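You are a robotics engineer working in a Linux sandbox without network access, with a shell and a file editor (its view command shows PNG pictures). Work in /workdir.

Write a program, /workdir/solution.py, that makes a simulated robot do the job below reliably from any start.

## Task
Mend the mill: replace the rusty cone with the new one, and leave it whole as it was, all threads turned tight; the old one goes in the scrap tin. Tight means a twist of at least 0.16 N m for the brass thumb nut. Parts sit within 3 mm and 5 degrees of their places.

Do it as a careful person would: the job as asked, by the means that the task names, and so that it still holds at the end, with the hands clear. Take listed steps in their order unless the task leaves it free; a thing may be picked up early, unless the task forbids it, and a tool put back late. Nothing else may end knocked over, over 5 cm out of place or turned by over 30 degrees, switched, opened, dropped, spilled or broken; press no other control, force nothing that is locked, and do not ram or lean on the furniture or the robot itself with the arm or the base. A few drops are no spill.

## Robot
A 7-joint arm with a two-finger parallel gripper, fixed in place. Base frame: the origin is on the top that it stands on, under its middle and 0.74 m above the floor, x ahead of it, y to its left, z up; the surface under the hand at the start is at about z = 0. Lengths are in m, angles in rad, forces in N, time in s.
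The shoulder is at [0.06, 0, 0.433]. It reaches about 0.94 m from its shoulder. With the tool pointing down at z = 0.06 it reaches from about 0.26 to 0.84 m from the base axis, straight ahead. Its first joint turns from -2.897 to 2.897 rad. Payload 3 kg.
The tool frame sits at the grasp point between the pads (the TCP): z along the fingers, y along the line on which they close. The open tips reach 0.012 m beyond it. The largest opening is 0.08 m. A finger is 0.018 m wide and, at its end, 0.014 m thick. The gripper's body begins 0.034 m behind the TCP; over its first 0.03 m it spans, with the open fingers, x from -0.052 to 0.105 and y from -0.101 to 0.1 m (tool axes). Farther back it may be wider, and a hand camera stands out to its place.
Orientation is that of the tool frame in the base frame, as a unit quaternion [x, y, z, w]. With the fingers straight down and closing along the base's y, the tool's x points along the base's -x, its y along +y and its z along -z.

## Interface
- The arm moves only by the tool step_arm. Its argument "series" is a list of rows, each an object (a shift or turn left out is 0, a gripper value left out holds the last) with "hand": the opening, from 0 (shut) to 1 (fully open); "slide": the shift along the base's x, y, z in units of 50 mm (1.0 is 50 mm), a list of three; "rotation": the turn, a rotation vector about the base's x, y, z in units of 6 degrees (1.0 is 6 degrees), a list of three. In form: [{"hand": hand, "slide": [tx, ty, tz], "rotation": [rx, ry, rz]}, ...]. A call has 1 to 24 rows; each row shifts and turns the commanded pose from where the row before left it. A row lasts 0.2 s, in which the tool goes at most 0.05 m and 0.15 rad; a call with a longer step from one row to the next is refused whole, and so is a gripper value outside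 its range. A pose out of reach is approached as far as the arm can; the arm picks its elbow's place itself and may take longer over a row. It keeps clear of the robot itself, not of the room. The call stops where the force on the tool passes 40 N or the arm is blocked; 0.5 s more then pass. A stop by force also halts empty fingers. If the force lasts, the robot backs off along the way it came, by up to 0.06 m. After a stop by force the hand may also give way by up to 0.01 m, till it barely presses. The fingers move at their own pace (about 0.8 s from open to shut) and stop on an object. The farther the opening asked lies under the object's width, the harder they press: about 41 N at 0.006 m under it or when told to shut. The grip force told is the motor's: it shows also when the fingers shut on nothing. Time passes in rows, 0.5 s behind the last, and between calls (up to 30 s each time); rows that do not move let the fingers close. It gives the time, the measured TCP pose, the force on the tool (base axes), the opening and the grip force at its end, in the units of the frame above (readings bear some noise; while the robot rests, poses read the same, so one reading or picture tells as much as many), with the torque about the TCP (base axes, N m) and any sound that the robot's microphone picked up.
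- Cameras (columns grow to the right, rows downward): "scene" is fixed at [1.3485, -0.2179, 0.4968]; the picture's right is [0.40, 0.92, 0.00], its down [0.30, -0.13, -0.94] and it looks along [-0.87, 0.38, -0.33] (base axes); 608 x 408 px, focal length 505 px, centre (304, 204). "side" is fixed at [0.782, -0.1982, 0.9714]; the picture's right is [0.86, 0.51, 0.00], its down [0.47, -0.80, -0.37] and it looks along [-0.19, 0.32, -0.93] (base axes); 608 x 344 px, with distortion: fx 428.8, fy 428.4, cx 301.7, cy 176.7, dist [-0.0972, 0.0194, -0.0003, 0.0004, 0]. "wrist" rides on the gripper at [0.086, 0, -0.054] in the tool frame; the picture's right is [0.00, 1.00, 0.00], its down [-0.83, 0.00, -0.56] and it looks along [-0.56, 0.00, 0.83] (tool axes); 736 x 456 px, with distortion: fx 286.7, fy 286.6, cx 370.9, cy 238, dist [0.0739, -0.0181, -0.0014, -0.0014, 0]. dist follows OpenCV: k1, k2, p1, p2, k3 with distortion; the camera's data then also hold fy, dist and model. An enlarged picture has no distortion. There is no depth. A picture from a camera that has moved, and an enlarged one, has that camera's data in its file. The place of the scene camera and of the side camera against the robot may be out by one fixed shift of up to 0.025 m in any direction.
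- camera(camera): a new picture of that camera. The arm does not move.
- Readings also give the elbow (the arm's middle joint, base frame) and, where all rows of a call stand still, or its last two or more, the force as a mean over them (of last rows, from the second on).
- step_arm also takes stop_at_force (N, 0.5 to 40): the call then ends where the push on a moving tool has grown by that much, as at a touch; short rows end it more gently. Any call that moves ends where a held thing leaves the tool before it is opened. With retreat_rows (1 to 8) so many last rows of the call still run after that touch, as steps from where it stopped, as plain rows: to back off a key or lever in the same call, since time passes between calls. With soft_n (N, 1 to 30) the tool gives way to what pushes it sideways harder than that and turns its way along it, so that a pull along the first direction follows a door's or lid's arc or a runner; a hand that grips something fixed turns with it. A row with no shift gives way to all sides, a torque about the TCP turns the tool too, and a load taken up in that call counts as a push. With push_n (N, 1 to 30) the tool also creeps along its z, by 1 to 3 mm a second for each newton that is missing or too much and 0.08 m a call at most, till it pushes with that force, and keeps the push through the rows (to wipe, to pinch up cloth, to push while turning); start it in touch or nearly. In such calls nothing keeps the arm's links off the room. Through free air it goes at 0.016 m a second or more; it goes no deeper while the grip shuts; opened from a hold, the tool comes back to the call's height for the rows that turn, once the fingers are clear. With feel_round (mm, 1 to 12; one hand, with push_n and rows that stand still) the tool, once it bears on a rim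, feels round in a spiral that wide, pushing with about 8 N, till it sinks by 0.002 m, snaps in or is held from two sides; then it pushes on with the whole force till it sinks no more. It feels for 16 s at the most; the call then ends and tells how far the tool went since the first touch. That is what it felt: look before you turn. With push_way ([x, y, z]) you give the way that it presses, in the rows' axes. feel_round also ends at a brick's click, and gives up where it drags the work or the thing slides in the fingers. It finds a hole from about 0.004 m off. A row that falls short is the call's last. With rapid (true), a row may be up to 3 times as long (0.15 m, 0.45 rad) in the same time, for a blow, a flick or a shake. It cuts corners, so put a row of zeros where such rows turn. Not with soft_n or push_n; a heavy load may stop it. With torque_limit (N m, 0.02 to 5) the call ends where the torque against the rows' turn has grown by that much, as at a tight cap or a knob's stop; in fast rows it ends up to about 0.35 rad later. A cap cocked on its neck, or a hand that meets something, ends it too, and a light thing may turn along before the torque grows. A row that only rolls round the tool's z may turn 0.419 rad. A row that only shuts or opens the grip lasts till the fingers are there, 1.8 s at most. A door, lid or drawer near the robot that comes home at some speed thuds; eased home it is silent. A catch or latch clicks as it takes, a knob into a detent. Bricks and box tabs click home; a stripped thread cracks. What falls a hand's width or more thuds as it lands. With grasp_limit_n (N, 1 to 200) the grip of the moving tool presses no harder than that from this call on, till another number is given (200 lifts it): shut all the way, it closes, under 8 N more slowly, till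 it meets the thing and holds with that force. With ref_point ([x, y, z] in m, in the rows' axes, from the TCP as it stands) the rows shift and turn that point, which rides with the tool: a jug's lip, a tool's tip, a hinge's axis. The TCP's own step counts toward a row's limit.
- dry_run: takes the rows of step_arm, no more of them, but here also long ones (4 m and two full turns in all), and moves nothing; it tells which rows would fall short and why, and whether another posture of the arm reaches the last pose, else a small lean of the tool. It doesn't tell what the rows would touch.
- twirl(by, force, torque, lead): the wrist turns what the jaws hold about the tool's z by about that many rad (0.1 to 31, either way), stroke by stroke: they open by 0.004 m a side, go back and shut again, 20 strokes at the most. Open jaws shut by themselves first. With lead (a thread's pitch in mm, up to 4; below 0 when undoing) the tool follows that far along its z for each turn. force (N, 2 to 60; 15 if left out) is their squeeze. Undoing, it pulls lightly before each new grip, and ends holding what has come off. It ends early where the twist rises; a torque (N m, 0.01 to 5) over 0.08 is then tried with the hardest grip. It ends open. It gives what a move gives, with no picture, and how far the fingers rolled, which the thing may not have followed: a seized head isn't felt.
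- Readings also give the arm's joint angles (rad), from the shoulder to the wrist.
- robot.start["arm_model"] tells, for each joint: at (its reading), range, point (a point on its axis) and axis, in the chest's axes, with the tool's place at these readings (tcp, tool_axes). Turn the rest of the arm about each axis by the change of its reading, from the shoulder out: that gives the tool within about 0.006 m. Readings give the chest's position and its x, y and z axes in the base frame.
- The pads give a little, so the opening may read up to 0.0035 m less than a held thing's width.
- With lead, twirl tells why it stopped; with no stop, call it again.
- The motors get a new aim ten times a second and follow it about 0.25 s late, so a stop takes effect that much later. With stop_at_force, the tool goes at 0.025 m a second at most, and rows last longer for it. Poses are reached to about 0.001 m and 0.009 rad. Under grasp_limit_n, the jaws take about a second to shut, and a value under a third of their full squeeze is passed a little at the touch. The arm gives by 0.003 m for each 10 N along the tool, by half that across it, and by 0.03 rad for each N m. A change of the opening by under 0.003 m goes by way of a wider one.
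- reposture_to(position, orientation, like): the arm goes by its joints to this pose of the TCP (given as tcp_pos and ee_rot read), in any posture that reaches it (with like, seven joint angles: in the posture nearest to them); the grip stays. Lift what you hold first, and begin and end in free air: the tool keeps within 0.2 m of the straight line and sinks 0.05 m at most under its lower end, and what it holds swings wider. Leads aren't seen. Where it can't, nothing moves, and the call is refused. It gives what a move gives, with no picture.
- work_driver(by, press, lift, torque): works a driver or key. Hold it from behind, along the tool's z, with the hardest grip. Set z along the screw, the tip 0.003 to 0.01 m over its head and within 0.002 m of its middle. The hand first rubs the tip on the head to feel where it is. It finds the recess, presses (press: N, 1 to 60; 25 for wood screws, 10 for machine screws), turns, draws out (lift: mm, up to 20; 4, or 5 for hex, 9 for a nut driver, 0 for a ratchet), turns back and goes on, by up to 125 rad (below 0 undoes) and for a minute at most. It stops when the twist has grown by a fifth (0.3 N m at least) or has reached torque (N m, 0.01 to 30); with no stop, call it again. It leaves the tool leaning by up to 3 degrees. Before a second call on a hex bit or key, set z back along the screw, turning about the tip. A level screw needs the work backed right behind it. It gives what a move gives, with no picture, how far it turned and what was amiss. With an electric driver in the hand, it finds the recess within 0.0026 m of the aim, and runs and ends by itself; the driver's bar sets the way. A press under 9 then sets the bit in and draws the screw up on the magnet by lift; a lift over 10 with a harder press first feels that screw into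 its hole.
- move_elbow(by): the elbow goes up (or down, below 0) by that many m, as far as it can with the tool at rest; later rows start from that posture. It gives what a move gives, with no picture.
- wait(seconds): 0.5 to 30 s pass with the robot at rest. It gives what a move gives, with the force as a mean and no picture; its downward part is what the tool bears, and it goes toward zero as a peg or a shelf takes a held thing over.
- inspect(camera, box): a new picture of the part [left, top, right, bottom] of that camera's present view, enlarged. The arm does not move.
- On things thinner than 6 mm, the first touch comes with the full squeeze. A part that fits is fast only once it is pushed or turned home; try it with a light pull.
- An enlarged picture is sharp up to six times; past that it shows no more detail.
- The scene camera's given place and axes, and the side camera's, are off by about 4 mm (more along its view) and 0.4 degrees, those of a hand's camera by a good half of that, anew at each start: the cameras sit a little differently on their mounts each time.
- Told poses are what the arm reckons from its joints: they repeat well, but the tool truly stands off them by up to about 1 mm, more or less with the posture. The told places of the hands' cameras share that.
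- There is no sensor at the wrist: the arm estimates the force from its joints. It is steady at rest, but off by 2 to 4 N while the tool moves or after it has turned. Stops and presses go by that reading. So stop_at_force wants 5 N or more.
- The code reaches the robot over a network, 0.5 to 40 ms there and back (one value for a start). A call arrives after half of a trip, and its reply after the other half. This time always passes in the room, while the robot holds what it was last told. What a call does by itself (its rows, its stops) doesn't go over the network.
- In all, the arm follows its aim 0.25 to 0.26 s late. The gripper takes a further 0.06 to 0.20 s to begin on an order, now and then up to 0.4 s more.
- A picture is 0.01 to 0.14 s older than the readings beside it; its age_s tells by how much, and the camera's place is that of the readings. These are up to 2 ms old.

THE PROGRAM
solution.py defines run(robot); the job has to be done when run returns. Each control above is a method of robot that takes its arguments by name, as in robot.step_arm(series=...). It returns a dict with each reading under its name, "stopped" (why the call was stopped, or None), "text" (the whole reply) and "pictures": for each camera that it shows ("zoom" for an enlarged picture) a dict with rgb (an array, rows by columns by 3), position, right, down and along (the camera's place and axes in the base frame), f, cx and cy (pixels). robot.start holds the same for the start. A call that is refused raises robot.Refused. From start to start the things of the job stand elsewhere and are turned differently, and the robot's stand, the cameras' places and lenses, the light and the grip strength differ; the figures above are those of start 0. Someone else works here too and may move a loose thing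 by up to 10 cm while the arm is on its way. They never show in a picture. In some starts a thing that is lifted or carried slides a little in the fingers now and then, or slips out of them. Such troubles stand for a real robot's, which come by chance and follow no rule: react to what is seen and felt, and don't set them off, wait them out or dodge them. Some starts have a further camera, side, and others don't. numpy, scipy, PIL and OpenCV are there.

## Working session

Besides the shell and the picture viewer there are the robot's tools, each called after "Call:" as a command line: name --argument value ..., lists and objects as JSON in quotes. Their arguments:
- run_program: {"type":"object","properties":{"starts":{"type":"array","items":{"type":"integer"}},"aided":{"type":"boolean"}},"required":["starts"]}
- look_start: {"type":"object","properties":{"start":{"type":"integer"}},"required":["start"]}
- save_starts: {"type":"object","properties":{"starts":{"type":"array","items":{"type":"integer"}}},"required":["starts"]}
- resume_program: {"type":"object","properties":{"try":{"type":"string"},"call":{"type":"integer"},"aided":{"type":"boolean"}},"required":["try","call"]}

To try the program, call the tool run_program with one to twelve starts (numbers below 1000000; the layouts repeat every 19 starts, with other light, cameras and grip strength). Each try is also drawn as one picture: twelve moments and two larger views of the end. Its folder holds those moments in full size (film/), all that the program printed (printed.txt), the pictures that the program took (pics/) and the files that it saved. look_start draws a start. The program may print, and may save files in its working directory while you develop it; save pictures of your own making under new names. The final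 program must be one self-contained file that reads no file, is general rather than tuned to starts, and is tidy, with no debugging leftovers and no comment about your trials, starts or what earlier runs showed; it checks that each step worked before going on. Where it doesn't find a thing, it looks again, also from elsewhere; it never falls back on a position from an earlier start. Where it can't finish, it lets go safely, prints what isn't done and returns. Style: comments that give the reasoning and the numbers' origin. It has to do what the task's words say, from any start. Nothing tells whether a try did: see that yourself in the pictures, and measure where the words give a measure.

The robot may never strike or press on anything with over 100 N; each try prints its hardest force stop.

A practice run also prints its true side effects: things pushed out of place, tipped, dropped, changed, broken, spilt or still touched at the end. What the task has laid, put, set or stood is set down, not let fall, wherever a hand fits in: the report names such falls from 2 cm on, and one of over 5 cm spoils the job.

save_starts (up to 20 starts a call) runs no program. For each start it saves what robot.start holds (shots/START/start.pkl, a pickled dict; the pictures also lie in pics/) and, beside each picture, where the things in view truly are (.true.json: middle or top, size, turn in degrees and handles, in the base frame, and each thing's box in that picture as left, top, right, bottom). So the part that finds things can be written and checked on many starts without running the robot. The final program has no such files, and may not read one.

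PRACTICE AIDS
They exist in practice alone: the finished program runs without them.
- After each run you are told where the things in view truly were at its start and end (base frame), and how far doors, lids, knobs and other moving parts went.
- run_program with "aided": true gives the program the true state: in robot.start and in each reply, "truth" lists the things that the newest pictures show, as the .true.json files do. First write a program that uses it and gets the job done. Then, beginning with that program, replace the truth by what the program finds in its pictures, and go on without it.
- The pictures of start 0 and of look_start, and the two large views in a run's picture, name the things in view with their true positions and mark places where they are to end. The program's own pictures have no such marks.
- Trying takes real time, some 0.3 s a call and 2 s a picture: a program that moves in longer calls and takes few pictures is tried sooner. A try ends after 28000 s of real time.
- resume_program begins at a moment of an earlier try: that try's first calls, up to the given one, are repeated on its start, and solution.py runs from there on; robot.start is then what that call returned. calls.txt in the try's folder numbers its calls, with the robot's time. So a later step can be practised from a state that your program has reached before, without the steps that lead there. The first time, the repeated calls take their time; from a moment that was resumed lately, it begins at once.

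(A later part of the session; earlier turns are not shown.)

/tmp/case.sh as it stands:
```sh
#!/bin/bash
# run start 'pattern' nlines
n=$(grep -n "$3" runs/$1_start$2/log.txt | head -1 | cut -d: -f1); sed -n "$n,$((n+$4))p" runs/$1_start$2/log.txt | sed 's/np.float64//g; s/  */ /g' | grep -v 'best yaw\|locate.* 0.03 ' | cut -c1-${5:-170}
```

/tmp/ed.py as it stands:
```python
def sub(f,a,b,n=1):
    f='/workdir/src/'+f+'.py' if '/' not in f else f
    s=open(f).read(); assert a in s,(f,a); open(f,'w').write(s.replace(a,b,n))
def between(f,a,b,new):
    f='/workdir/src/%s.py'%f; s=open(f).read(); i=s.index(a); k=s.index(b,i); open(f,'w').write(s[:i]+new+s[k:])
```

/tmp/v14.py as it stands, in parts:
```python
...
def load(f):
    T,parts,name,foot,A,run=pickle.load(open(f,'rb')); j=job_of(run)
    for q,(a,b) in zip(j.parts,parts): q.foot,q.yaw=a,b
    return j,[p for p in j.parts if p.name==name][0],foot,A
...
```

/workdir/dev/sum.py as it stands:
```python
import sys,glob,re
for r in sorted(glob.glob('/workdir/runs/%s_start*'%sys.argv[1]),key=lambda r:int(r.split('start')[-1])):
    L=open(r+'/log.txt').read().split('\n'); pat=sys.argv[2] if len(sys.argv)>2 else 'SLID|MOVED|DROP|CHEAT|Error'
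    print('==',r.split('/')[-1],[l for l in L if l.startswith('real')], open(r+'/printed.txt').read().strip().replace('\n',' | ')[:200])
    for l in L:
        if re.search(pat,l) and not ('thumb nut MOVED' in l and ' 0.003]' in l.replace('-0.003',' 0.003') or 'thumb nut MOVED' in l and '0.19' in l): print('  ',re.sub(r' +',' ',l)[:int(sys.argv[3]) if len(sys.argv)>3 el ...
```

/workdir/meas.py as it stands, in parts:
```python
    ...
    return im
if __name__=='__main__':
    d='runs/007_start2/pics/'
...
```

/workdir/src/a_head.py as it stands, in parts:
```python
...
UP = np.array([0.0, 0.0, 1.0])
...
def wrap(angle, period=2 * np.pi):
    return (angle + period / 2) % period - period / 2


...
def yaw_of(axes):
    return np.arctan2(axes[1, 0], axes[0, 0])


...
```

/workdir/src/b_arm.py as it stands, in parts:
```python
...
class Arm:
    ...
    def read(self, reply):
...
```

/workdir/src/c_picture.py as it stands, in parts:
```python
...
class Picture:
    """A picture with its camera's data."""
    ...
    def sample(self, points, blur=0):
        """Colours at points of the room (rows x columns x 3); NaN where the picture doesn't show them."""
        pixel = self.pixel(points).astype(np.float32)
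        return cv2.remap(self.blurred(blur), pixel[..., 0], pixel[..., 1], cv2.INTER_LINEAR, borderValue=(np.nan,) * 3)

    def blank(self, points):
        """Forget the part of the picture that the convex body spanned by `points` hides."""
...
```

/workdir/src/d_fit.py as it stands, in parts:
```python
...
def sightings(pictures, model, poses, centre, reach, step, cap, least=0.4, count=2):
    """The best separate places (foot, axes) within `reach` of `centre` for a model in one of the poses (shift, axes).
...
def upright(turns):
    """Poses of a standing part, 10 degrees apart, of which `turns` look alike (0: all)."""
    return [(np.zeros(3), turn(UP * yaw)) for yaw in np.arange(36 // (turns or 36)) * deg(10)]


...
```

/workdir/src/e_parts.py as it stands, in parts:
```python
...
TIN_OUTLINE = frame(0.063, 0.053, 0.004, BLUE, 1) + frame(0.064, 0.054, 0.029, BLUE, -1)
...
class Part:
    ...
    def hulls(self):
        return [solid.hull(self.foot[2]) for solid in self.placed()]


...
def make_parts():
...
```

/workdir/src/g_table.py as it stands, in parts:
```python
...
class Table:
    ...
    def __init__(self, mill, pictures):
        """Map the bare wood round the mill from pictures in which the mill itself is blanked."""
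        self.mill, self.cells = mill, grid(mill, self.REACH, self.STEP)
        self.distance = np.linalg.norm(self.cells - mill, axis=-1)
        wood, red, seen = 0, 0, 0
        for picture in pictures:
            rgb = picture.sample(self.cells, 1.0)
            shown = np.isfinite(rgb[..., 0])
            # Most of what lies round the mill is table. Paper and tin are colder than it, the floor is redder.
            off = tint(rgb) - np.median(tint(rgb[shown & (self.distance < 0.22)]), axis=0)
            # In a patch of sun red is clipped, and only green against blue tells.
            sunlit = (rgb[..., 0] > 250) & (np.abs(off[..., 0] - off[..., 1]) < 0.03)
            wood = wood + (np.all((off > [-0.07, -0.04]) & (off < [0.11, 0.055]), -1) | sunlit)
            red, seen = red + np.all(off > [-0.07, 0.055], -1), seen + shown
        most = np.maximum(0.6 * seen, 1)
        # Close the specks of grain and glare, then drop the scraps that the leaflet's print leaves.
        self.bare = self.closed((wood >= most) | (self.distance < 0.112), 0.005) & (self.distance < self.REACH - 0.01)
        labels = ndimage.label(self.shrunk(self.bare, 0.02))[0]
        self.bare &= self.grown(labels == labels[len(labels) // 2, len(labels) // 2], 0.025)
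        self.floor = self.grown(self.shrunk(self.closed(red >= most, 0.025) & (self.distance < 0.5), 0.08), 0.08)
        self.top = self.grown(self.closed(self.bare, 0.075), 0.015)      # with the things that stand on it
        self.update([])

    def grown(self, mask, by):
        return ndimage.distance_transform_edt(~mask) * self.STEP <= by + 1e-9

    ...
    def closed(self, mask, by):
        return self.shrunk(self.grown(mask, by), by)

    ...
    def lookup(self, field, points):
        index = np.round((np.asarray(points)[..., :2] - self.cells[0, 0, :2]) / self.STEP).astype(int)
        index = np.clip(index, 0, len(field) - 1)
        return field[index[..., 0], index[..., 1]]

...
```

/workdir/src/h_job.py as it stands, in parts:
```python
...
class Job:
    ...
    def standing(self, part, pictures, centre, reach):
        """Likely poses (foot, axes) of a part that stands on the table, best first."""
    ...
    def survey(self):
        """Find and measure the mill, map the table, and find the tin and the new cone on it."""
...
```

```bash
cd /workdir && sed 's/np.float64//g; s/  */ /g' runs/043_start57/log.txt | cut -c1-170 | head -50; echo ====61; sed 's/np.float64//g; s/  */ /g' runs/043_start61/log.txt | cut -c1-170 | head -14; echo ====66;  /tmp/case.sh 043 66 'screw_on' 40 230 | grep -v 'TRUE mill'
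```

```text
calibrate -> True t 19.8 real 21
find_mill -> None t 19.8 real 21
standing tin -> [] t 27.3 real 30
standing tin -> [] t 43.4 real 42
standing tin -> [] t 57.6 real 53
standing tin -> [array([ 0.5 , -0.0536])] t 74.8 real 64
 pose tin [ 0.5 -0.0536 0. ] tilt 0
 TRUE scrap tin [0.792, 0.193, 0.015] 0.0 0 [0.0, 0.03]
 check tin moved [0. 0.] err [-292. -246.6] yaw err -90.0 share 0.25
standing tin -> [] t 92.7 real 77
standing tin -> [] t 112.3 real 90
standing tin -> [] t 128.9 real 103
standing tin -> [] t 147.1 real 116
standing tin -> [] t 163.1 real 127
standing tin -> [] t 182.3 real 138
standing tin -> [] t 198.6 real 149
standing tin -> [] t 213.0 real 160
standing tin -> [] t 230.2 real 175
real 175.35807514190674
====61
calibrate -> True t 14.8 real 16
find_mill -> None t 14.8 real 16
standing tin -> [array([ 0.8141, -0.012 ])] t 24.8 real 25
 check tin moved [0. 0.] err [10.1 3. ] yaw err 89.0 share 0.47
standing tin -> [array([ 0.8021, -0.018 ])] t 41.9 real 38
 pose tin [ 0.8021 -0.018 0. ] tilt 0
 TRUE scrap tin [0.804, -0.015, 0.015] -9.0 0 [0.0, 0.03]
 check tin moved [3.1 1.4] err [ 1.2 -1.6] yaw err -0.4 share 1.00
standing new cone -> [array([0.7601, 0.1 ]), array([0.5301, 0.284 ])] t 50.1 real 45
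 check new cone moved [-0.9 0.3] err [0.2 0.3] yaw err 0.0 share 1.00
calibrate -> True t 63.1 real 56
survey -> None t 63.1 real 56
top [0.5505 0.1195 0.2026] yaw 90.2 F [-0.2, 0.1, 0.5] gap 0.0219 q [ 0.3 0.3 -0. 2.4 0. 0.5 -1.3] t 74.5 stopped in row 20: the force on the tool changed by as much 
 above seat 0.0001 nut
====66
screw_on -> None t 612.5 real 495
tighten [0.55 0.1197 0.1876] yaw 179.7 F [-0.3, 2.0, -0.2] gap 0.0286 q [-0.5 0.4 0.7 2.4 -0.5 0.5 -2.5] t 617.8 stopped in row 2: the torque grew by the amount asked; the c
 TRUE brass thumb nut [0.55, 0.12, 0.182] -179.0 0 [0.174, 0.19]
 rolled 0.003912440254701721 [-0.13, -0.12, 0.0]
tighten [0.5502 0.1197 0.1875] yaw 179.8 F [3.7, -2.7, -1.2] gap 0.0286 q [-0.5 0.4 0.7 2.4 -0.5 0.5 -2.5] t 622.4 stopped in row 2: the torque grew by the amount asked; the c
 TRUE brass thumb nut [0.55, 0.12, 0.182] -179.0 0 [0.174, 0.19]
 rolled 0.001912452921284391 [0.26, 0.43, -0.1]
top [0.5496 0.1199 0.2143] yaw 90.2 F [-2.9, 2.1, -1.8] gap 0.0218 q [-0.2 0.3 0.5 2.4 -0.3 0.5 -1.1] t 632.2 stopped in row 8: the force on the tool changed by as much a
 above seat 0.0118 nut
tighten [0.5504 0.1196 0.188 ] yaw 179.0 F [-1.4, -0.4, 0.7] gap 0.0286 q [-0.5 0.4 0.6 2.4 -0.5 0.5 -2.5] t 638.4 stopped in row 2: the torque grew by the amount asked; the c
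 TRUE brass thumb nut [0.55, 0.12, 0.182] -179.0 0 [0.174, 0.19]
 rolled 0.015911990275325305 [0.17, -0.21, 0.08]
tighten [0.5505 0.1197 0.1879] yaw 179.5 F [0.9, -0.3, 0.8] gap 0.0286 q [-0.5 0.4 0.6 2.4 -0.5 0.5 -2.5] t 643.2 stopped in row 2: the torque grew by the amount asked; the c
 TRUE brass thumb nut [0.55, 0.12, 0.182] -179.0 0 [0.174, 0.19]
 rolled 0.005910415684313275 [0.03, 0.04, -0.1]
tighten [0.5501 0.1197 0.1876] yaw 179.4 F [1.0, 0.5, 1.2] gap 0.0286 q [-0.5 0.4 0.6 2.4 -0.5 0.5 -2.5] t 647.3 stopped in row 2: the torque grew by the amount asked; the c
 TRUE brass thumb nut [0.55, 0.12, 0.182] -179.0 0 [0.174, 0.19]
 rolled 0.00791237492252117 [0.05, 0.05, 0.06]
tighten [0.5501 0.1196 0.1875] yaw 179.4 F [-1.4, 0.8, -0.3] gap 0.0286 q [-0.5 0.4 0.6 2.4 -0.5 0.5 -2.5] t 651.5 stopped in row 2: the torque grew by the amount asked; the c
 TRUE brass thumb nut [0.55, 0.12, 0.182] -179.0 0 [0.174, 0.19]
 rolled 0.00791237492252117 [-0.11, -0.22, -0.04]
tighten [0.5502 0.1196 0.1874] yaw 179.3 F [0.8, 0.6, -1.0] gap 0.0286 q [-0.5 0.4 0.6 2.4 -0.5 0.5 -2.5] t 655.6 stopped in row 2: the torque grew by the amount asked; the c
 TRUE brass thumb nut [0.55, 0.12, 0.182] -179.0 0 [0.174, 0.19]
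 rolled 0.009912314257714883 [-0.09, 0.11, 0.04]
tighten [0.5503 0.1196 0.1873] yaw 179.4 F [-0.7, -2.2, -0.5] gap 0.0286 q [-0.5 0.4 0.6 2.4 -0.5 0.5 -2.5] t 660.0 stopped in row 2: the torque grew by the amount asked; the c
 TRUE brass thumb nut [0.55, 0.12, 0.182] -179.0 0 [0.174, 0.19]
 rolled 0.00791237492252117 [0.21, -0.11, -0.01]
real 521.7609281539917
```

```bash
cd /workdir && cat src/d_fit.py
```

```text
# ---------------------------------------------------------------------------------------------
# Fitting a part's edges to a picture
# ---------------------------------------------------------------------------------------------

# What tells an edge's inside from its outside, as weights of red, green and blue. ANY takes each change.
BLUE, BRASS, STEEL, DARK, ANY = (-0.7, 0, 0.7), (0.7, 0, -0.7), (-0.9, 0, 0.4), (-0.58,) * 3, (0, 0, 0)


class Edges:
    """Points along edges of a part, in its own frame (origin under its middle, z along its axis)."""

    def __init__(self, points, outward, cue, side):
        self.points, self.outward, self.cue, self.side = points, outward, cue, side

    @classmethod
    def circle(cls, z, radius, cue, side=0, count=48):
        """`side` 1 is an edge that shows where the wall faces the camera, -1 where it faces away."""
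        outward = ring(np.zeros(3), 1.0, count)
        return cls(outward * radius + UP * z, outward, np.tile(cue, (count, 1)), np.full(count, side))

    @classmethod
    def line(cls, start, end, cue, side=0, count=10):
        """The part's inside lies to the left of the way from start to end."""
        outward = np.cross(np.subtract(end, start), UP)
        outward = np.tile(outward / np.linalg.norm(outward), (count, 1))
        return cls(np.linspace(start, end, count), outward, np.tile(cue, (count, 1)), np.full(count, side))

    def fields(self):
        return self.points, self.outward, self.cue, self.side

    def __add__(self, other):
        return Edges(*map(np.concatenate, zip(self.fields(), other.fields())))

    def __getitem__(self, chosen):
        return Edges(*(field[chosen] for field in self.fields()))

    def posed(self, shift, axes, eye):
        """The same edges, turned about the upright and shifted."""
        return Edges(shift + self.points @ axes.T, self.outward @ axes.T, self.cue, self.side)

    def seen(self, picture, foot, axes):
        """Those that show in the picture with the part at that pose, and their outward normals in it."""
        points, outward = foot + self.points @ axes.T, self.outward @ axes.T
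        pixel = picture.pixel(points)
        along = picture.pixel(points + 1e-4 * np.cross(axes[:, 2], outward)) - pixel
        normal = along[:, ::-1] * [1, -1] / (np.linalg.norm(along, axis=1)[:, None] + 1e-9)
        normal *= np.sign(np.sum(normal * (picture.pixel(points + 1e-4 * outward) - pixel), 1))[:, None]
        shown = np.isfinite(picture.sample(points[None])[0, :, 0])
        shown &= self.side * np.sum(outward * (picture.position - points), 1) >= 0
        return self[shown], normal[shown]


class Shape:
    """A part as convex bodies (cue, points), whose outline is known however it lies.

    tilts: the ways in which it comes to rest, in degrees.  rights: from up to this tilt it falls upright.
    top, underside: the circles (cue, height, radius) that mark these faces.
    """

    def __init__(self, tilts, rights, bodies, top=(), underside=()):
        self.tilts, self.rights, self.bodies, self.marks = tilts, deg(rights), bodies, {1: top, -1: underside}
        self.points = np.vstack([points for _, points in bodies])
        self.middle = self.points.mean(0)
        self.round = np.linalg.norm(self.middle[:2]) < 0.001

    def resting(self, axes):
        """The shift that lays it, so turned, on the ground with its middle over the origin."""
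        return -at(axes @ self.middle, (self.points @ axes[2]).min())

    def posed(self, shift, axes, eye):
        """Its outline and its marks as seen from `eye`, a point every 4 mm."""
        view = np.linalg.svd((shift - eye)[None])[2]        # the line of sight and two directions across it

        def flat(points):
            local = (points - eye) @ view.T
            return (local[:, 1:] / np.abs(local[:, :1])).astype(np.float32)

        bodies = [shift + points @ axes.T for _, points in self.bodies]
        outlines = [body[cv2.convexHull(flat(body), returnPoints=False)[:, 0]] for body in bodies]
        loops = [(cue, loop, [flat(other) for other in outlines if other is not loop])
                 for (cue, _), loop in zip(self.bodies, outlines)]
        facing = axes[:, 2] @ (eye - shift) / np.linalg.norm(eye - shift)
        if abs(facing) > 0.35:
            loops += [(cue, shift + ring(UP * z, radius) @ axes.T, []) for cue, z, radius in self.marks[np.sign(facing)]]
        found = []
        for cue, loop, others in loops:
            sides = np.roll(loop, -1, 0) - loop
            ends = np.cumsum(np.r_[0, np.linalg.norm(np.cross(sides, view[0]), axis=1)])
            lengths = np.linspace(0, ends[-1], max(int(ends[-1] / 0.004), 12), endpoint=False) + 1e-6
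            side = np.searchsorted(ends, lengths) - 1
            points = loop[side] + sides[side] * ((lengths - ends[side]) / np.diff(ends)[side])[:, None]
            normals = np.cross(sides[side], points - eye)
            normals /= np.linalg.norm(normals, axis=1)[:, None]
            normals *= np.sign(np.sum(normals * (points - loop.mean(0)), 1))[:, None]
            found += [(point, normal, cue) for point, normal, spot in zip(points, normals, flat(points + 0.001 * normals))
                      if all(cv2.pointPolygonTest(other, spot.tolist(), False) < 0 for other in others)]
        points, outward, cues = np.array(found).transpose(1, 0, 2)
        outward = outward * [1, 1, 0] / np.linalg.norm(outward[:, :2], axis=1)[:, None]
        return Edges(points, outward, cues, np.zeros(len(points)))


def contrast(rgb, pixel, normal, cue):
    """Change of colour across an edge at these pixels, in grey levels over 3 px."""
    def colour(where):
        where = where.astype(np.float32)
        return cv2.remap(rgb, where[..., 0], where[..., 1], cv2.INTER_LINEAR, borderValue=(np.nan,) * 3)
    step = np.nan_to_num(colour(pixel - 1.5 * normal) - colour(pixel + 1.5 * normal))
    return np.where(cue.any(-1), np.sum(step * cue, -1), np.linalg.norm(step, axis=-1))


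def trace(picture, points, normal, cue, reach):
    """The pixel of the strongest edge within `reach` px across each point, and whether it is a real one."""
    offsets = np.arange(-reach, reach + 0.1, 0.5)
    pixel = picture.pixel(points)
    profile = contrast(picture.blurred(1.0), pixel + offsets[:, None, None] * normal, normal, cue)
    best = np.clip(profile.argmax(0), 1, len(offsets) - 2)
    before, peak, after = (profile[best + shift, np.arange(len(points))] for shift in (-1, 0, 1))
    real = (peak > 7) & (peak >= before) & (peak >= after)      # grain stays under 7 grey levels
    between = 0.25 * (after - before) / np.maximum(2 * peak - before - after, 1e-6)
    return pixel + (offsets[best] + np.clip(between, -0.5, 0.5))[:, None] * normal, real


def fit(picture, edges, pose, spans):
    """Fit pose(x) = (foot, axes) to the picture: x is searched over +-spans, then refined.

    Gives x and the share of the edge points that lie on an edge of the picture.
    """
    x = np.zeros(len(spans))
    shown, normal = edges.seen(picture, *pose(x))
    if len(normal) < 12:
        return x, 0.0

    def pixel(x):
        foot, axes = pose(x)
        return picture.pixel(foot + shown.points @ axes.T)

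    # Over a few millimetres each pixel moves in step with x, so one slope serves the whole search.
    # Its steps move the edges by 3 px, the width over which `contrast` responds.
    slope = np.array([(pixel(move) - pixel(-move)) / 2e-4 for move in 1e-4 * np.eye(len(x))])
    steps = 3 / (np.percentile(np.abs(np.sum(slope * normal, 2)), 90, axis=1) + 1e-9)
    counts = np.minimum(np.round(spans / steps), 40).astype(int)
    trials = (np.indices(2 * counts + 1).reshape(len(x), -1).T - counts) * spans / np.maximum(counts, 1)
    start, scores = pixel(x), []
    for batch in np.array_split(trials, len(trials) // 4000 + 1):
        across = contrast(picture.blurred(1.6), start + np.tensordot(batch, slope, 1), normal, shown.cue)
        scores.append(np.clip(across, -10, 25).mean(1))
    x = trials[np.concatenate(scores).argmax()]

    for reach in (5, 3, 2.5):
        foot, axes = pose(x)
        shown, normal = edges.seen(picture, foot, axes)
        if len(normal) < 12:
            return x, 0.0
        found, real = trace(picture, foot + shown.points @ axes.T, normal, shown.cue, reach)

        def misses(x):
            return np.where(real, np.sum((pixel(x) - found) * normal, 1), 0)

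        x = least_squares(lambda y: np.r_[misses(y), 0.1 * (y - x) / steps], x, loss="cauchy", x_scale=steps).x
    return x, np.mean(real & (np.abs(misses(x)) < 2))


def refine(pictures, shape, foot, axes):
    """Fit a shape's whole pose to several pictures. Gives the share of its outline found, its foot and its axes."""
    middle, spread = shape.middle, np.array([0.003] * 3 + [0.1] * 3)
    for reach in (10, 8, 5, 3, 3):
        found, centre = [], foot + axes @ middle
        for picture in pictures:
            shown, normal = shape.posed(foot - centre, axes, picture.position - centre).seen(picture, centre, np.eye(3))
            if len(normal) > 8:
                found.append((picture, shown.points, normal, *trace(picture, centre + shown.points, normal, shown.cue, reach)))
        if len(found) < 2:
            return 0.0, foot, axes
        real = np.concatenate([view[-1] for view in found])

        def misses(x):
            return real * np.concatenate([np.sum((picture.pixel(centre + x[:3] + points @ turn(x[3:]).T) - pixel) * normal, 1)
                                          for picture, points, normal, pixel, _ in found])

        x = least_squares(lambda y: np.r_[misses(y), y / spread], np.zeros(6), loss="cauchy", f_scale=reach / 3, x_scale=spread).x
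        axes = turn(x[3:]) @ axes
        foot = centre + x[:3] - axes @ middle
    return np.mean(real & (np.abs(misses(x)) < 2)), foot, axes


def sightings(pictures, model, poses, centre, reach, step, cap, least=0.4, count=2):
    """The best separate places (foot, axes) within `reach` of `centre` for a model in one of the poses (shift, axes).

    The score is the mean contrast of its edges, in all pictures that show most of them, as a share of `cap`.
    """
    places, border = grid(centre, reach, step, centre[2]), int(0.11 / step)
    size = len(places)
    total, views = np.zeros((2, len(poses), size, size), np.float32)
    for picture in pictures:
        layers, toward = {}, (picture.position - places).astype(np.float32)
        for index, pose in enumerate(poses):
            edges, score, number = model.posed(*pose, picture.position - centre), 0, 0
            for point, outward, cue, side in zip(*edges.fields()):
                # Seen from straight above at an edge's own height, moving the part only shifts that edge.
                height = round(point[2] / step) * step
                if height not in layers:
                    layers[height] = picture.sample(grid(centre, (size // 2 + border) * step, step, centre[2] + height), 0.7)
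                (i, j), (k, m) = np.round(point[:2] / step + [-outward[:2], outward[:2]]).astype(int) + border
                change = layers[height][i:i + size, j:j + size] - layers[height][k:k + size, m:m + size]
                change = change @ cue.astype(np.float32) if cue.any() else np.linalg.norm(change, axis=-1)
                shown = np.isfinite(change)
                if side:
                    shown &= side * (toward @ outward.astype(np.float32)) > 0
                score, number = score + np.where(shown, np.clip(change / cap, -0.5, 1), 0), number + shown
            enough = number >= 0.6 * np.sum(1 - np.abs(edges.side) / 2)
            total[index] += np.where(enough, score / np.maximum(number, 1), 0)
            views[index] += enough
    scores = total / (views + 0.1)
    best, which = scores.max(0), scores.argmax(0)
    tops = sorted(map(tuple, np.argwhere((best == ndimage.maximum_filter(best, 9)) & (best > least))), key=lambda top: -best[top])
    return [(places[top] + poses[which[top]][0], poses[which[top]][1]) for top in tops[:count]]


def upright(turns):
    """Poses of a standing part, 10 degrees apart, of which `turns` look alike (0: all)."""
    return [(np.zeros(3), turn(UP * yaw)) for yaw in np.arange(36 // (turns or 36)) * deg(10)]


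def locate(pictures, shape, centre, reach, sink):
    """The poses (share found, foot, axes) that a part which may lean or lie has near `centre`, the likeliest first."""
    found = []
    for tilt in shape.tilts:
        turned = [axes @ turn(deg(tilt)) for _, axes in upright(0 if shape.round and tilt[1] in (0, 180) else 1)]
        for pose in sightings(pictures, shape, [(shape.resting(axes), axes) for axes in turned], centre, reach, 0.003, 30, 0.25):
            found.append(refine(pictures, shape, *pose))
    # Seen from above, a part looks much the same either way up; but the wrong way up it sinks into the ground.
    found = [pose for pose in found if pose[1][2] + (shape.points @ pose[2][2]).min() > centre[2] - sink]
    return sorted(found, key=lambda pose: -pose[0])
```

```bash
cd /workdir && ls runs/043_start57/pics | head -24 | tr '\n' ' '; python - <<'E'
import cv2,glob,numpy as np
fs=sorted(glob.glob('runs/043_start57/pics/*.png'))
sel=[f for f in fs if 'wrist' in f][4:7]+[f for f in fs if 'zoom' in f][3:6]
print(sel)
ims=[cv2.resize(cv2.imread(f),(552,342)) for f in sel]
cv2.imwrite('/tmp/o.png',np.vstack([np.hstack(ims[:3]),np.hstack(ims[3:6])]))
E
```

```text
000_scene.json 000_scene.png 000_side.json 000_side.png 000_wrist.json 000_wrist.png 001_wrist.json 001_wrist.png 004_wrist.json 004_wrist.png 007_wrist.json 007_wrist.png 009_wrist.json 009_wrist.png 016_zoom.json 016_zoom.png 019_zoom.json 019_zoom.png 021_zoom.json 021_zoom.png 025_wrist.json 025_wrist.png 027_wrist.json 027_wrist.png ['runs/043_start57/pics/009_wrist.png', 'runs/043_start57/pics/025_wrist.png', 'runs/043_start57/pics/027_wrist.png', 'runs/043_start57/pics/036_zoom.png', 'runs/043_start57/pics/038_zoom.png', 'runs/043_start57/pics/040_zoom.png']
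```

View /tmp/o.png

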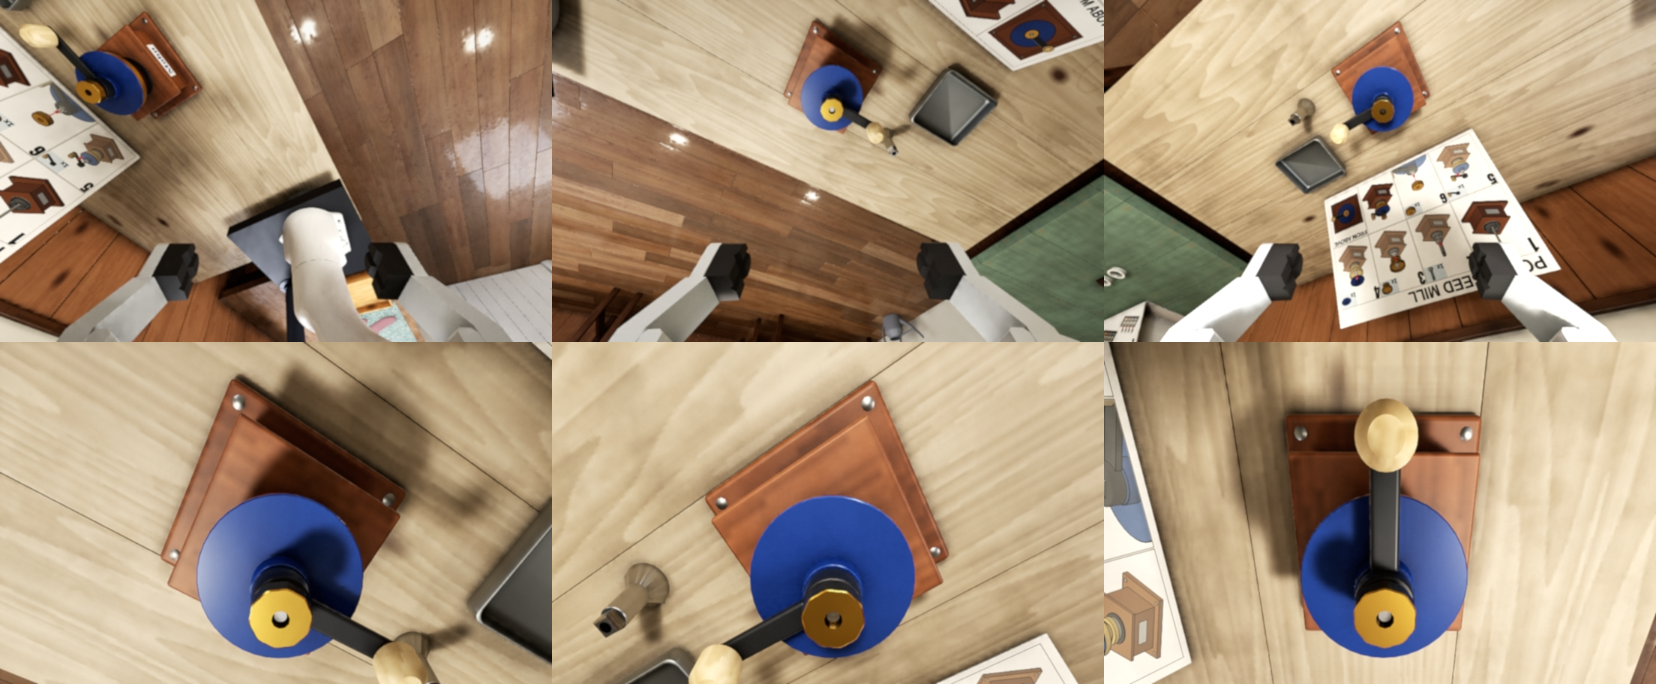

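```bash
cd /workdir && cat runs/043_start57/pics/025_wrist.json | head -c 600; echo; cat > /tmp/v15.py <<'E'
import sys,pickle,json,glob,cv2,numpy as np
src=''.join(open(f).read() for f in sorted(glob.glob('/workdir/src/[a-z]_*.py'))); exec(src)
log=st=tr=lambda *a,**k:None
def pic(f):
    d=json.load(open(f.replace('.png','.json'))); d['rgb']=cv2.imread(f)[...,::-1]; p=Picture(d)
    return p
def survey_pics(run):
    fs=[f for f in sorted(glob.glob(run+'/pics/*_wrist.png'))]
    return [pic(f) for f in fs[5:8]]
def fingers(p):
    # blank fingers from the known mount
    mount=np.array([[0,1,0],[-0.83,0,-0.56],[-0.56,0,0.83]]).T
    R=p.axes@np.linalg.inv(mount); tcp=p.position-R@[0.086,0,-0.054]
    for side in (-1,1):
        for layers in (((0.012, 0.0, 0.014), (-0.009, 0.0, 0.015)), ((-0.009, 0.002, 0.016), (-0.04, 0.006, 0.03))):
            p.blank(tcp+np.array([(x, side*(0.04+y), z) for z,*span in layers for y in span for x in (-0.012,0.012)])@R.T)
    return p
if __name__=='__main__':
    run='/workdir/runs/043_start57'; mill=np.array([0.55,0.12,0]); P=[fingers(p) for p in survey_pics(run)]
    parts=make_parts()
    for part in parts[:5]: part.foot,part.yaw=mill+UP*part.seat,0.
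    parts[7].foot=mill
    for p in P:
        for part in parts:
            if part.foot is not None:
                for h in part.hulls(): p.blank(h)
    t=Table(mill,P)
    f=sightings(P,TIN_OUTLINE,upright(2),mill,0.48,0.006,20,least=0.2,count=5)
    print([(np.round(x[0],3),round(np.degrees(yaw_of(x[1]))),t.lookup(t.top,x[0])) for x in f])
    im=np.zeros(t.bare.shape+(3,),np.uint8); im[t.floor]=(40,40,140); im[t.top]=(90,90,90); im[t.bare]=(120,200,220)
    o=[np.nan_to_num(p.sample(t.cells,1.0)).astype(np.uint8)[...,::-1] for p in P]
    cv2.imwrite('/tmp/o.png',cv2.resize(np.hstack([im]+o),None,fx=1.8,fy=1.8))
E
python /tmp/v15.py
```

```text
{"position": [0.5076, 0.1944, 0.4747], "right": [0.8708, 0.4917, -0.0031], "down": [0.4077, -0.7187, 0.5633], "along": [0.2748, -0.4917, -0.8263], "f": 286.7, "cx": 370.9, "cy": 238.0, "fy": 286.6, "dist": [0.0739, -0.0181, -0.0014, -0.0014, 0], "model": "radial", "age_s": 0.04}
[(array([0.79 , 0.192, 0.   ]), 0, np.False_), (array([0.652, 0.366, 0.   ]), 80, np.False_), (array([0.97, 0.6 , 0.  ]), 130, np.False_), (array([0.514, 0.366, 0.   ]), 90, np.False_), (array([0.61 , 0.354, 0.   ]), 0, np.False_)]
```

View /tmp/o.png

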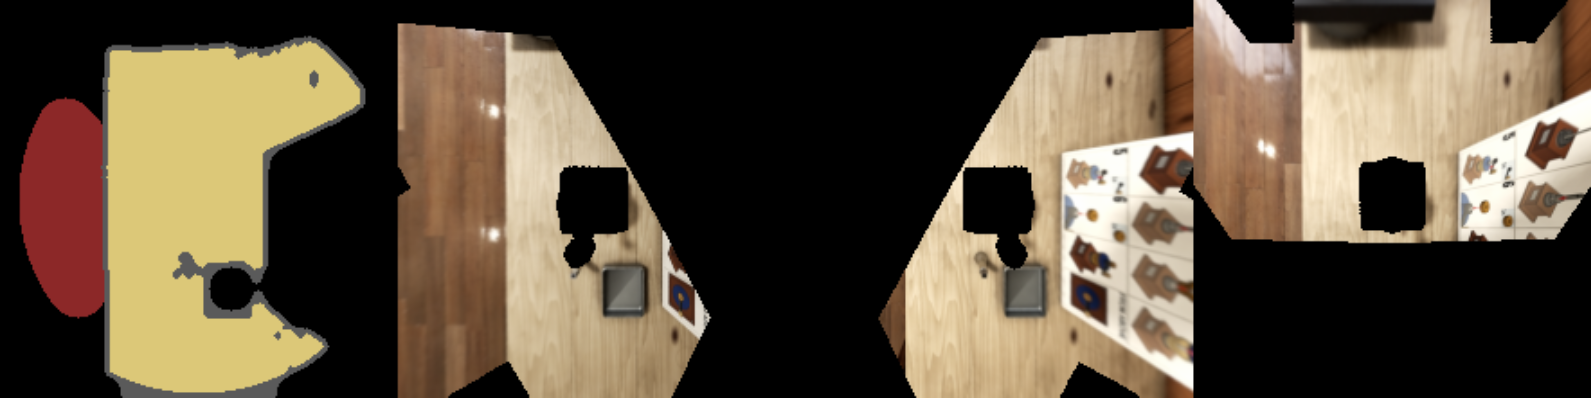

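```bash
cd /workdir && python - <<'E'
exec(open('/tmp/ed.py').read())
sub('g_table','self.top = self.grown(self.closed(self.bare, 0.075), 0.015)      # with the things that stand on it','self.top = self.grown(self.closed(self.bare, 0.11), 0.015)      # with the things on it: the tin is 0.17 m across')
E
cat > /tmp/v16.py <<'E'
exec(open('/tmp/v15.py').read().split("if __name__")[0])
from multiprocessing import Pool
import os
def one(run):
    try:
        d=pickle.load(open(run+'/survey.pkl','rb'))
    except Exception: return None
    mill=d['mill']; fs=sorted(glob.glob(run+'/pics/*_wrist.png'))
    if len(fs)<8: return None
    P=[fingers(p) for p in survey_pics(run)]
    if abs(P[0].position[2]-0.474)>0.01: return None
    parts=make_parts()
    for part in parts[:5]: part.foot,part.yaw=mill+UP*part.seat,d['yaw']
    parts[7].foot=mill; parts[7].yaw=d['yaw']
    for p in P:
        for part in parts:
            if part.foot is not None:
                for h in part.hulls(): p.blank(h)
    class J(Job):
        def __init__(s): pass
    j=J(); j.table=Table(mill,P); j.tin=parts[6]; out=[]
    for k in (6,5):
        f=j.standing(parts[k],P,mill,0.48); true,ty=d['parts'][k]
        out.append([(int(np.linalg.norm((x[0]-true)[:2])*1000),int(np.degrees(wrap(yaw_of(x[1])-ty,np.pi))) if k==6 else 0) for x in f])
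    return run.split('/')[-1],out
if __name__=='__main__':
    R=[r for r in Pool(8).map(one,sorted(glob.glob('/workdir/runs/0[34]*_start*'))) if r]
    print(len(R))
    for n,(t,c) in R:
        if not t or t[0][0]>15 or abs(t[0][1])>10 or not c or c[0][0]>12: print(n,t,c)
E
nproc; time python /tmp/v16.py
```

```text
2
65
031_start34 [(0, 0)] [(444, 0), (0, 0)]
031_start36 [(0, 0)] [(272, 0), (2, 0)]
031_start45 [(0, 0)] []
031_start48 [(0, 0)] [(94, 0), (25, 0)]
031_start49 [(8, 0)] []
032_start36 [(0, 0)] [(271, 0), (272, 0)]
036_start21 [(7, 7)] [(369, 0), (10, 0)]
036_start23 [(4, 89), (313, -20)] [(1, 0), (292, 0)]
042_start23 [(4, 89), (314, -20)] [(2, 0), (292, 0)]
042_start36 [(4, 1)] [(272, 0)]
043_start58 [(9, -4)] [(325, 0), (274, 0)]
043_start60 [(6, 0), (415, -40)] []
043_start61 [(5, 89)] [(1, 0), (294, 0)]
043_start64 [(5, 3)] [(205, 0), (0, 0)]
043_start65 [(8, 2)] [(376, 0), (1, 0)]
043_start68 [(7, 0)] [(46, 0)]
real	0m21.822s
user	0m38.320s
sys	0m3.547s
```

```bash
cd /workdir && for s in 67 60; do echo == $s; n=$(grep -n 'mount -> False\|mount .*-> False' runs/043_start$s/log.txt | head -1 | cut -d: -f1); sed -n "$((n-14)),$((n+2))p" runs/043_start$s/log.txt | sed 's/np.float64//g; s/  */ /g' | grep -v 'best yaw' | cut -c1-200; done; python dev/sum.py 043 'STOP|DROP|pose|above seat 0.0(0[3-9]|[1-9])' 170 | cut -c1-190
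```

```text
== 67
mount -> True t 450.2 real 395
 check crank moved [-0.1 0.2] err [ 0.3 -0.4] yaw err -0.6 share 0.72
 check crank moved [-0.3 0. ] err [-0. -0.3] yaw err -0.2 share 0.75
pick crank -> True t 465.9 real 404
 # mill crank HELD [-0.0351 0.0006 -0.0052] yaw 0 tilt 0 t 469.4
lower [ 0.3318 -0.2332 0.1719] yaw -44.8 F [-0.7, 1.2, 0.2] gap 0.029 q [-1.1 0.1 0.4 2.8 -0.2 0.2 0.2] t 482.8 stopped in row 5: the force on the tool changed by as much a
 above seat 0.0009
 # mill crank free [ 0.357 -0.258 0.176] yaw -44 tilt 3 t 483.7
 crank yaw 0.9999999999999887
 TRUE mill crank [0.357, -0.258, 0.176] -44.0 3 [0.154, 0.197]
top [ 0.333 -0.2332 0.1976] yaw 44.7 F [-1.4, -3.0, 3.5] gap 0.022 q [-1. 0. 0.3 2.9 -0. 0.3 -1.5] t 493.1 stopped in row 7: the force on the tool changed by as much a
 above seat 0.0121 crank
mount -> False t 493.9 real 421
pick crank -> True t 510.3 real 429
== 60
square [0.3038 0.4036 0.1711] yaw 135.0 F [-2.7, 0.8, 0.8] gap 0.013 q [ 0.6 0.3 0.4 2.5 -0.3 0.4 -1.1] t 734.9 
 TRUE new cone [0.304, 0.403, 0.128] -135.0 0 [0.083, 0.173]
mount -> True t 735.8 real 577
 check crank moved [-0. 0.3] err [0.5 0.8] yaw err 1.4 share 0.69
 check crank moved [ 0.3 -0.2] err [0.8 0.5] yaw err 1.1 share 0.64
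pick crank -> True t 755.6 real 589
 # mill crank HELD [ 0.0342 0.0015 -0.0048] yaw 179 tilt 0 t 759.1
lower [0.3043 0.4033 0.1717] yaw 225.0 F [-0.4, 0.4, 1.3] gap 0.029 q [ 1. 0.3 0. 2.5 -0.1 0.4 -2.9] t 769.9 stopped in row 6: the force on the tool changed by as much a
 above seat 0.0007
 # mill crank free [0.329 0.428 0.176] yaw 45 tilt 3 t 770.8
 crank yaw 170.0
 TRUE mill crank [0.329, 0.428, 0.176] 45.0 3 [0.154, 0.197]
mount -> False t 772.3 real 602
pick crank -> True t 780.3 real 607
== 043_start57 ['real 175.35807514190674'] looking for the tin | Stopped: the tin was not found in a pose in which it can be taken. Not done: finding the mill, the tin and the new cone; taki
    pose tin [ 0.5 -0.0536 0. ] tilt 0
== 043_start58 ['real 515.1426680088043'] The mill is mended, its nut is tight, and the rusty cone is in the tin.
    above seat 0.0662
    STOP stopped in row 3: it sank and bears again, or is held from two sides; the commanded pose is now the measured one | tcp [0.4992 0.1201 0.1576] t 340.4 gap 0.0183 in 
    above seat 0.0157
    STOP stopped in row 3: it sank and bears again, or is held from two sides; the commanded pose is now the measured one | tcp [0.4997 0.1207 0.1719] t 466.1 gap 0.0293 in 
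== 043_start59 ['real 523.0534641742706'] The mill is mended, its nut is tight, and the rusty cone is in the tin.
    STOP stopped in row 3: it sank and bears again, or is held from two sides; the commanded pose is now the measured one | tcp [0.4999 0.1197 0.1977] t 501.3 gap 0.0284 in 
== 043_start60 ['real 1026.354697227478'] the crank slipped out of the fingers | looking for the crank | the crank slipped out of the fingers | looking for the crank | the crank slipped out 
   DROP [0.454 0.5379 0.2447] yaw 45.0 F [-0.2, -1.4, -0.8] gap 0.0 q [ 0.9 0.6 0. 1.7 -0. 0.8 0.2] t 186.9 
    pose crank [ 0.3848 0.4728 -0.0013] tilt 2
    STOP stopped in row 7: the held thing left the tool; the commanded pose is now the measured one | tcp [0.4745 0.5449 0.0747] t 280.2 gap 0.0 in rescue park g set_down mo
   DROP [0.4745 0.5449 0.0747] yaw 135.5 F [-0.2, 0.9, 0.3] gap 0.0 q [ 0.8 1. 0.2 1.6 -0.2 0.6 -1.3] t 280.2 stopped in row 7: the held thing left the tool; the commande
    pose crank [ 0.4248 0.4933 -0.0015] tilt 2
    STOP stopped in row 12: the arm was blocked (forearm on something outside); the commanded pose is now the measured one | tcp [0.4251 0.4936 0.0178] t 383.6 gap 0.0453 in
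    STOP stopped in row 10: the held thing left the tool; the commanded pose is now the measured one | tcp [0.4242 0.4939 0.1401] t 389.3 gap 0.0 in park g set_down travel m
   DROP [0.4242 0.4939 0.1401] yaw 227.0 F [-0.6, -1.0, -0.7] gap 0.0 q [ 0.6 0.7 0.4 1.9 -0.4 0.6 -2.7] t 389.3 stopped in row 10: the held thing left the tool; the command
    pose crank [ 0.4225 0.489 -0.0013] tilt 2
    pose crank [ 0.4918 0.5481 -0.0011] tilt 2
== 043_start61 ['real 545.4383025169373'] looking for the tin | The mill is mended, its nut is tight, and the rusty cone is in the tin.
    pose tin [ 0.8021 -0.018 0. ] tilt 0
== 043_start62 ['real 590.9419190883636'] the hopper slipped out of the fingers | looking for the hopper | the rusty cone slipped out of the fingers | looking for the rusty cone | the hopper
    STOP stopped in row 7: the held thing left the tool; the commanded pose is now the measured one | tcp [0.2282 0.3386 0.2487] t 244.9 gap 0.0 in park g set_down travel mo
   DROP [0.2282 0.3386 0.2487] yaw 45.0 F [-0.9, -0.9, -1.4] gap 0.0 q [0.9 0.3 0.1 2.2 0.2 1.4 0.2] t 244.9 stopped in row 7: the held thing left the tool; the commande
    pose hopper [0.198 0.3676 0.0933] tilt 0
    STOP stopped in row 9: the held thing left the tool; the commanded pose is now the measured one | tcp [0.1977 0.3672 0.28 ] t 318.9 gap 0.0 in scrap carry into_tin trave
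   DROP [0.1977 0.3672 0.28 ] yaw 44.9 F [0.6, 1.5, 0.4] gap 0.0 q [ 1.1 -0.2 0.1 2.7 0. 0.6 0.4] t 318.9 stopped in row 9: the held thing left the tool; the commande
    pose rusty cone [0.1978 0.3675 0.083 ] tilt 0
   DROP [0.3281 0.2193 0.2529] yaw 68.5 F [-1.1, -1.3, 0.1] gap 0.0018 q [ 0.9 0.2 -0.1 2.4 -0.3 1.3 -0.2] t 440.1 
    pose hopper [0.2883 0.2344 0.0006] tilt 0
== 043_start63 ['real 526.859423160553'] The mill is mended, its nut is tight, and the rusty cone is in the tin.
== 043_start64 ['real 652.2250242233276'] the new cone slipped out of the fingers | looking for the new cone | looking for the hopper | The mill is mended, its nut is tight, and the rusty co
    STOP stopped in row 9: the held thing left the tool; the commanded pose is now the measured one | tcp [0.2193 0.4196 0.296 ] t 307.4 gap 0.0 in g mount thread travel mov
   DROP [0.2193 0.4196 0.296 ] yaw 202.8 F [-2.4, -1.5, 0.5] gap 0.0 q [ 0.8 -0.1 0.4 2.5 0. 0.7 -2.4] t 307.4 stopped in row 9: the held thing left the tool; the commande
    pose new cone [0.2331 0.403 0.083 ] tilt 0
    pose new cone [ 0.1738 0.4767 -0.0002] tilt 2
    pose hopper [0.2173 0.2079 0.0007] tilt 1
== 043_start65 ['real 530.7027308940887'] The mill is mended, its nut is tight, and the rusty cone is in the tin.
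== 043_start66 ['real 521.7609281539917'] Stopped: the nut did not come tight. Not done: tightening the nut.
    above seat 0.0159
    STOP stopped in row 3: it sank and bears again, or is held from two sides; the commanded pose is now the measured one | tcp [0.5495 0.1199 0.1723] t 439.0 gap 0.0292 in 
    above seat 0.0118 nut
== 043_start67 ['real 663.721673488617'] the crank did not seat | The mill is mended, its nut is tight, and the rusty cone is in the tin.
    above seat 0.0121 crank
== 043_start68 ['real 617.3327505588531'] the crank slipped out of the fingers | looking for the crank | the nut slipped out of the fingers | looking for the nut | The mill is mended, its nu
    STOP stopped in row 9: the held thing left the tool; the commanded pose is now the measured one | tcp [ 0.5866 -0.0899 0.1043] t 468.3 gap 0.0 in g mount thread travel m
   DROP [ 0.5866 -0.0899 0.1043] yaw 0.0 F [0.8, -1.2, 0.6] gap 0.0 q [-0.2 0.6 0.1 2.2 -0.1 0.3 -0.1] t 468.3 stopped in row 9: the held thing left the tool; the commande
    pose crank [ 0.5862 -0.09 -0.0008] tilt 2
    STOP stopped in row 10: the held thing left the tool; the commanded pose is now the measured one | tcp [ 0.525 -0.0599 0.1401] t 566.9 gap 0.0 in carry <lambda> thread t
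   DROP [ 0.525 -0.0599 0.1401] yaw 153.4 F [-0.5, 0.4, 0.4] gap 0.0 q [-0.1 0.4 -0. 2.5 0. 0.3 -2.8] t 566.9 stopped in row 10: the held thing left the tool; the command
    pose nut [ 0.5222 -0.0595 0. ] tilt 1
```

```bash
cd /workdir && /tmp/case.sh 043 60 'DROP' 60 200 | grep -v 'locate\|TRUE' | head -60; grep -n 'inspect' runs/043_start60/calls.txt | awk '$2>768 && $2<775'
```

```text
DROP [0.454 0.5379 0.2447] yaw 45.0 F [-0.2, -1.4, -0.8] gap 0.0 q [ 0.9 0.6 0. 1.7 -0. 0.8 0.2] t 186.9 
 # mill crank free [0.409 0.496 0.019] yaw 46 tilt 0 t 188.0
 close look crank [0.6073 0.4691 0.004 ] [(0.45), (0.37), (0.37)]
 close look crank [0.4143 0.5028 0. ] [(0.78), (0.33), (0.32)]
 pose crank [ 0.3848 0.4728 -0.0013] tilt 2
pick crank -> False t 247.3 real 225
 askew crank yaw, lean, last [135.2615 0. 0. ] [0.4352 0.5242 0.0227] [ 0.0003 -0.072 0.0245]
parking_place -> (array([0.424 , 0.4934, 0. ]), (2.3607585676544716)) t 247.3 real 226
 # mill crank HELD [0.0009 0.0376 0.004 ] yaw -89 tilt 0 t 271.9
parking_place -> (array([0.424 , 0.4934, 0. ]), (2.3607585676544716)) t 271.9 real 237
 STOP stopped in row 7: the held thing left the tool; the commanded pose is now the measured one | tcp [0.4745 0.5449 0.0747] t 280.2 gap 0.0 in rescue park g set_down move line send
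 # mill crank SLID [0.0005 0.0386 0.0556] by [-0.0004 0.001 0.0516] yaw -88 tilt 0 t 280.2 tcp [0.4745 0.5449 0.0747] gap 0.0
DROP [0.4745 0.5449 0.0747] yaw 135.5 F [-0.2, 0.9, 0.3] gap 0.0 q [ 0.8 1. 0.2 1.6 -0.2 0.6 -1.3] t 280.2 stopped in row 7: the held thing left the tool; the commande
 # mill crank free [0.448 0.517 0.019] yaw 47 tilt 0 t 281.3
 close look crank [0.4538 0.5242 0. ] [(0.77), (0.7), (0.3)]
 pose crank [ 0.4248 0.4933 -0.0015] tilt 2
 check crank moved [-0.7 -1. ] err [0. 0.9] yaw err 2.6 share 0.74
pick crank -> False t 333.2 real 283
 askew crank yaw, lean, last [136.7528 0. 0. ] [0.4741 0.5457 0.0225] [ 0. -0.072 0.0245]
parking_place -> (array([0.424 , 0.4934, 0. ]), (2.3867872011031004)) t 333.2 real 285
402:402 772.3 s inspect
```

View /workdir/runs/043_start60/pics/402_zoom.png

```text
The path /workdir/runs/043_start60/pics/402_zoom.png does not exist. Please provide a valid path.
```

```bash
cd /workdir && ls runs/043_start60/pics | tail -4; ls runs/043_start60/pics | wc -l; grep -h "crank yaw" runs/0[34]*/log.txt | grep -v askew | awk '{printf "%.0f ", $3}'; ls runs/043_start60/film
```

```text
565_zoom.json
565_zoom.png
567_zoom.json
567_zoom.png
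138
1 -1 1 1 0 170 0 0 0 0 0 0 1 1 0 0 00_0s.png
01_36s.png
02_86s.png
03_129s.png
04_183s.png
05_261s.png
06_414s.png
07_578s.png
08_715s.png
09_836s.png
10_1034s.png
11_1154s.png
```

```bash
cd /workdir && ls runs/043_start60/pics | grep png | tr '\n' ' ' | tail -c 330; f=$(ls runs/043_start60/pics/40[0-4]_zoom.png); echo $f; cp $f /tmp/o.png
```

```text
.png 346_zoom.png 360_zoom.png 363_zoom.png 385_zoom.png 387_zoom.png 406_zoom.png 408_zoom.png 434_zoom.png 436_zoom.png 453_zoom.png 485_zoom.png 487_zoom.png 512_zoom.png 514_zoom.png 520_zoom.png 522_zoom.png 524_zoom.png 528_zoom.png 530_zoom.png 534_zoom.png 539_zoom.png 541_zoom.png 555_zoom.png 565_zoom.png 567_zoom.png ls: cannot access 'runs/043_start60/pics/40[0-4]_zoom.png': No such file or directory
cp: missing destination file operand after '/tmp/o.png'
Try 'cp --help' for more information.
```

```bash
cd /workdir && grep -n 'inspect' runs/043_start60/calls.txt | awk '$2>750 && $2<815' ; python - <<'E'
import cv2,numpy as np
ims=[cv2.resize(cv2.imread(f'runs/043_start60/pics/{n}_zoom.png'),(552,342)) for n in (406,408,453)]
cv2.imwrite('/tmp/o.png',np.hstack(ims))
E
```

```text
402:402 772.3 s inspect
```

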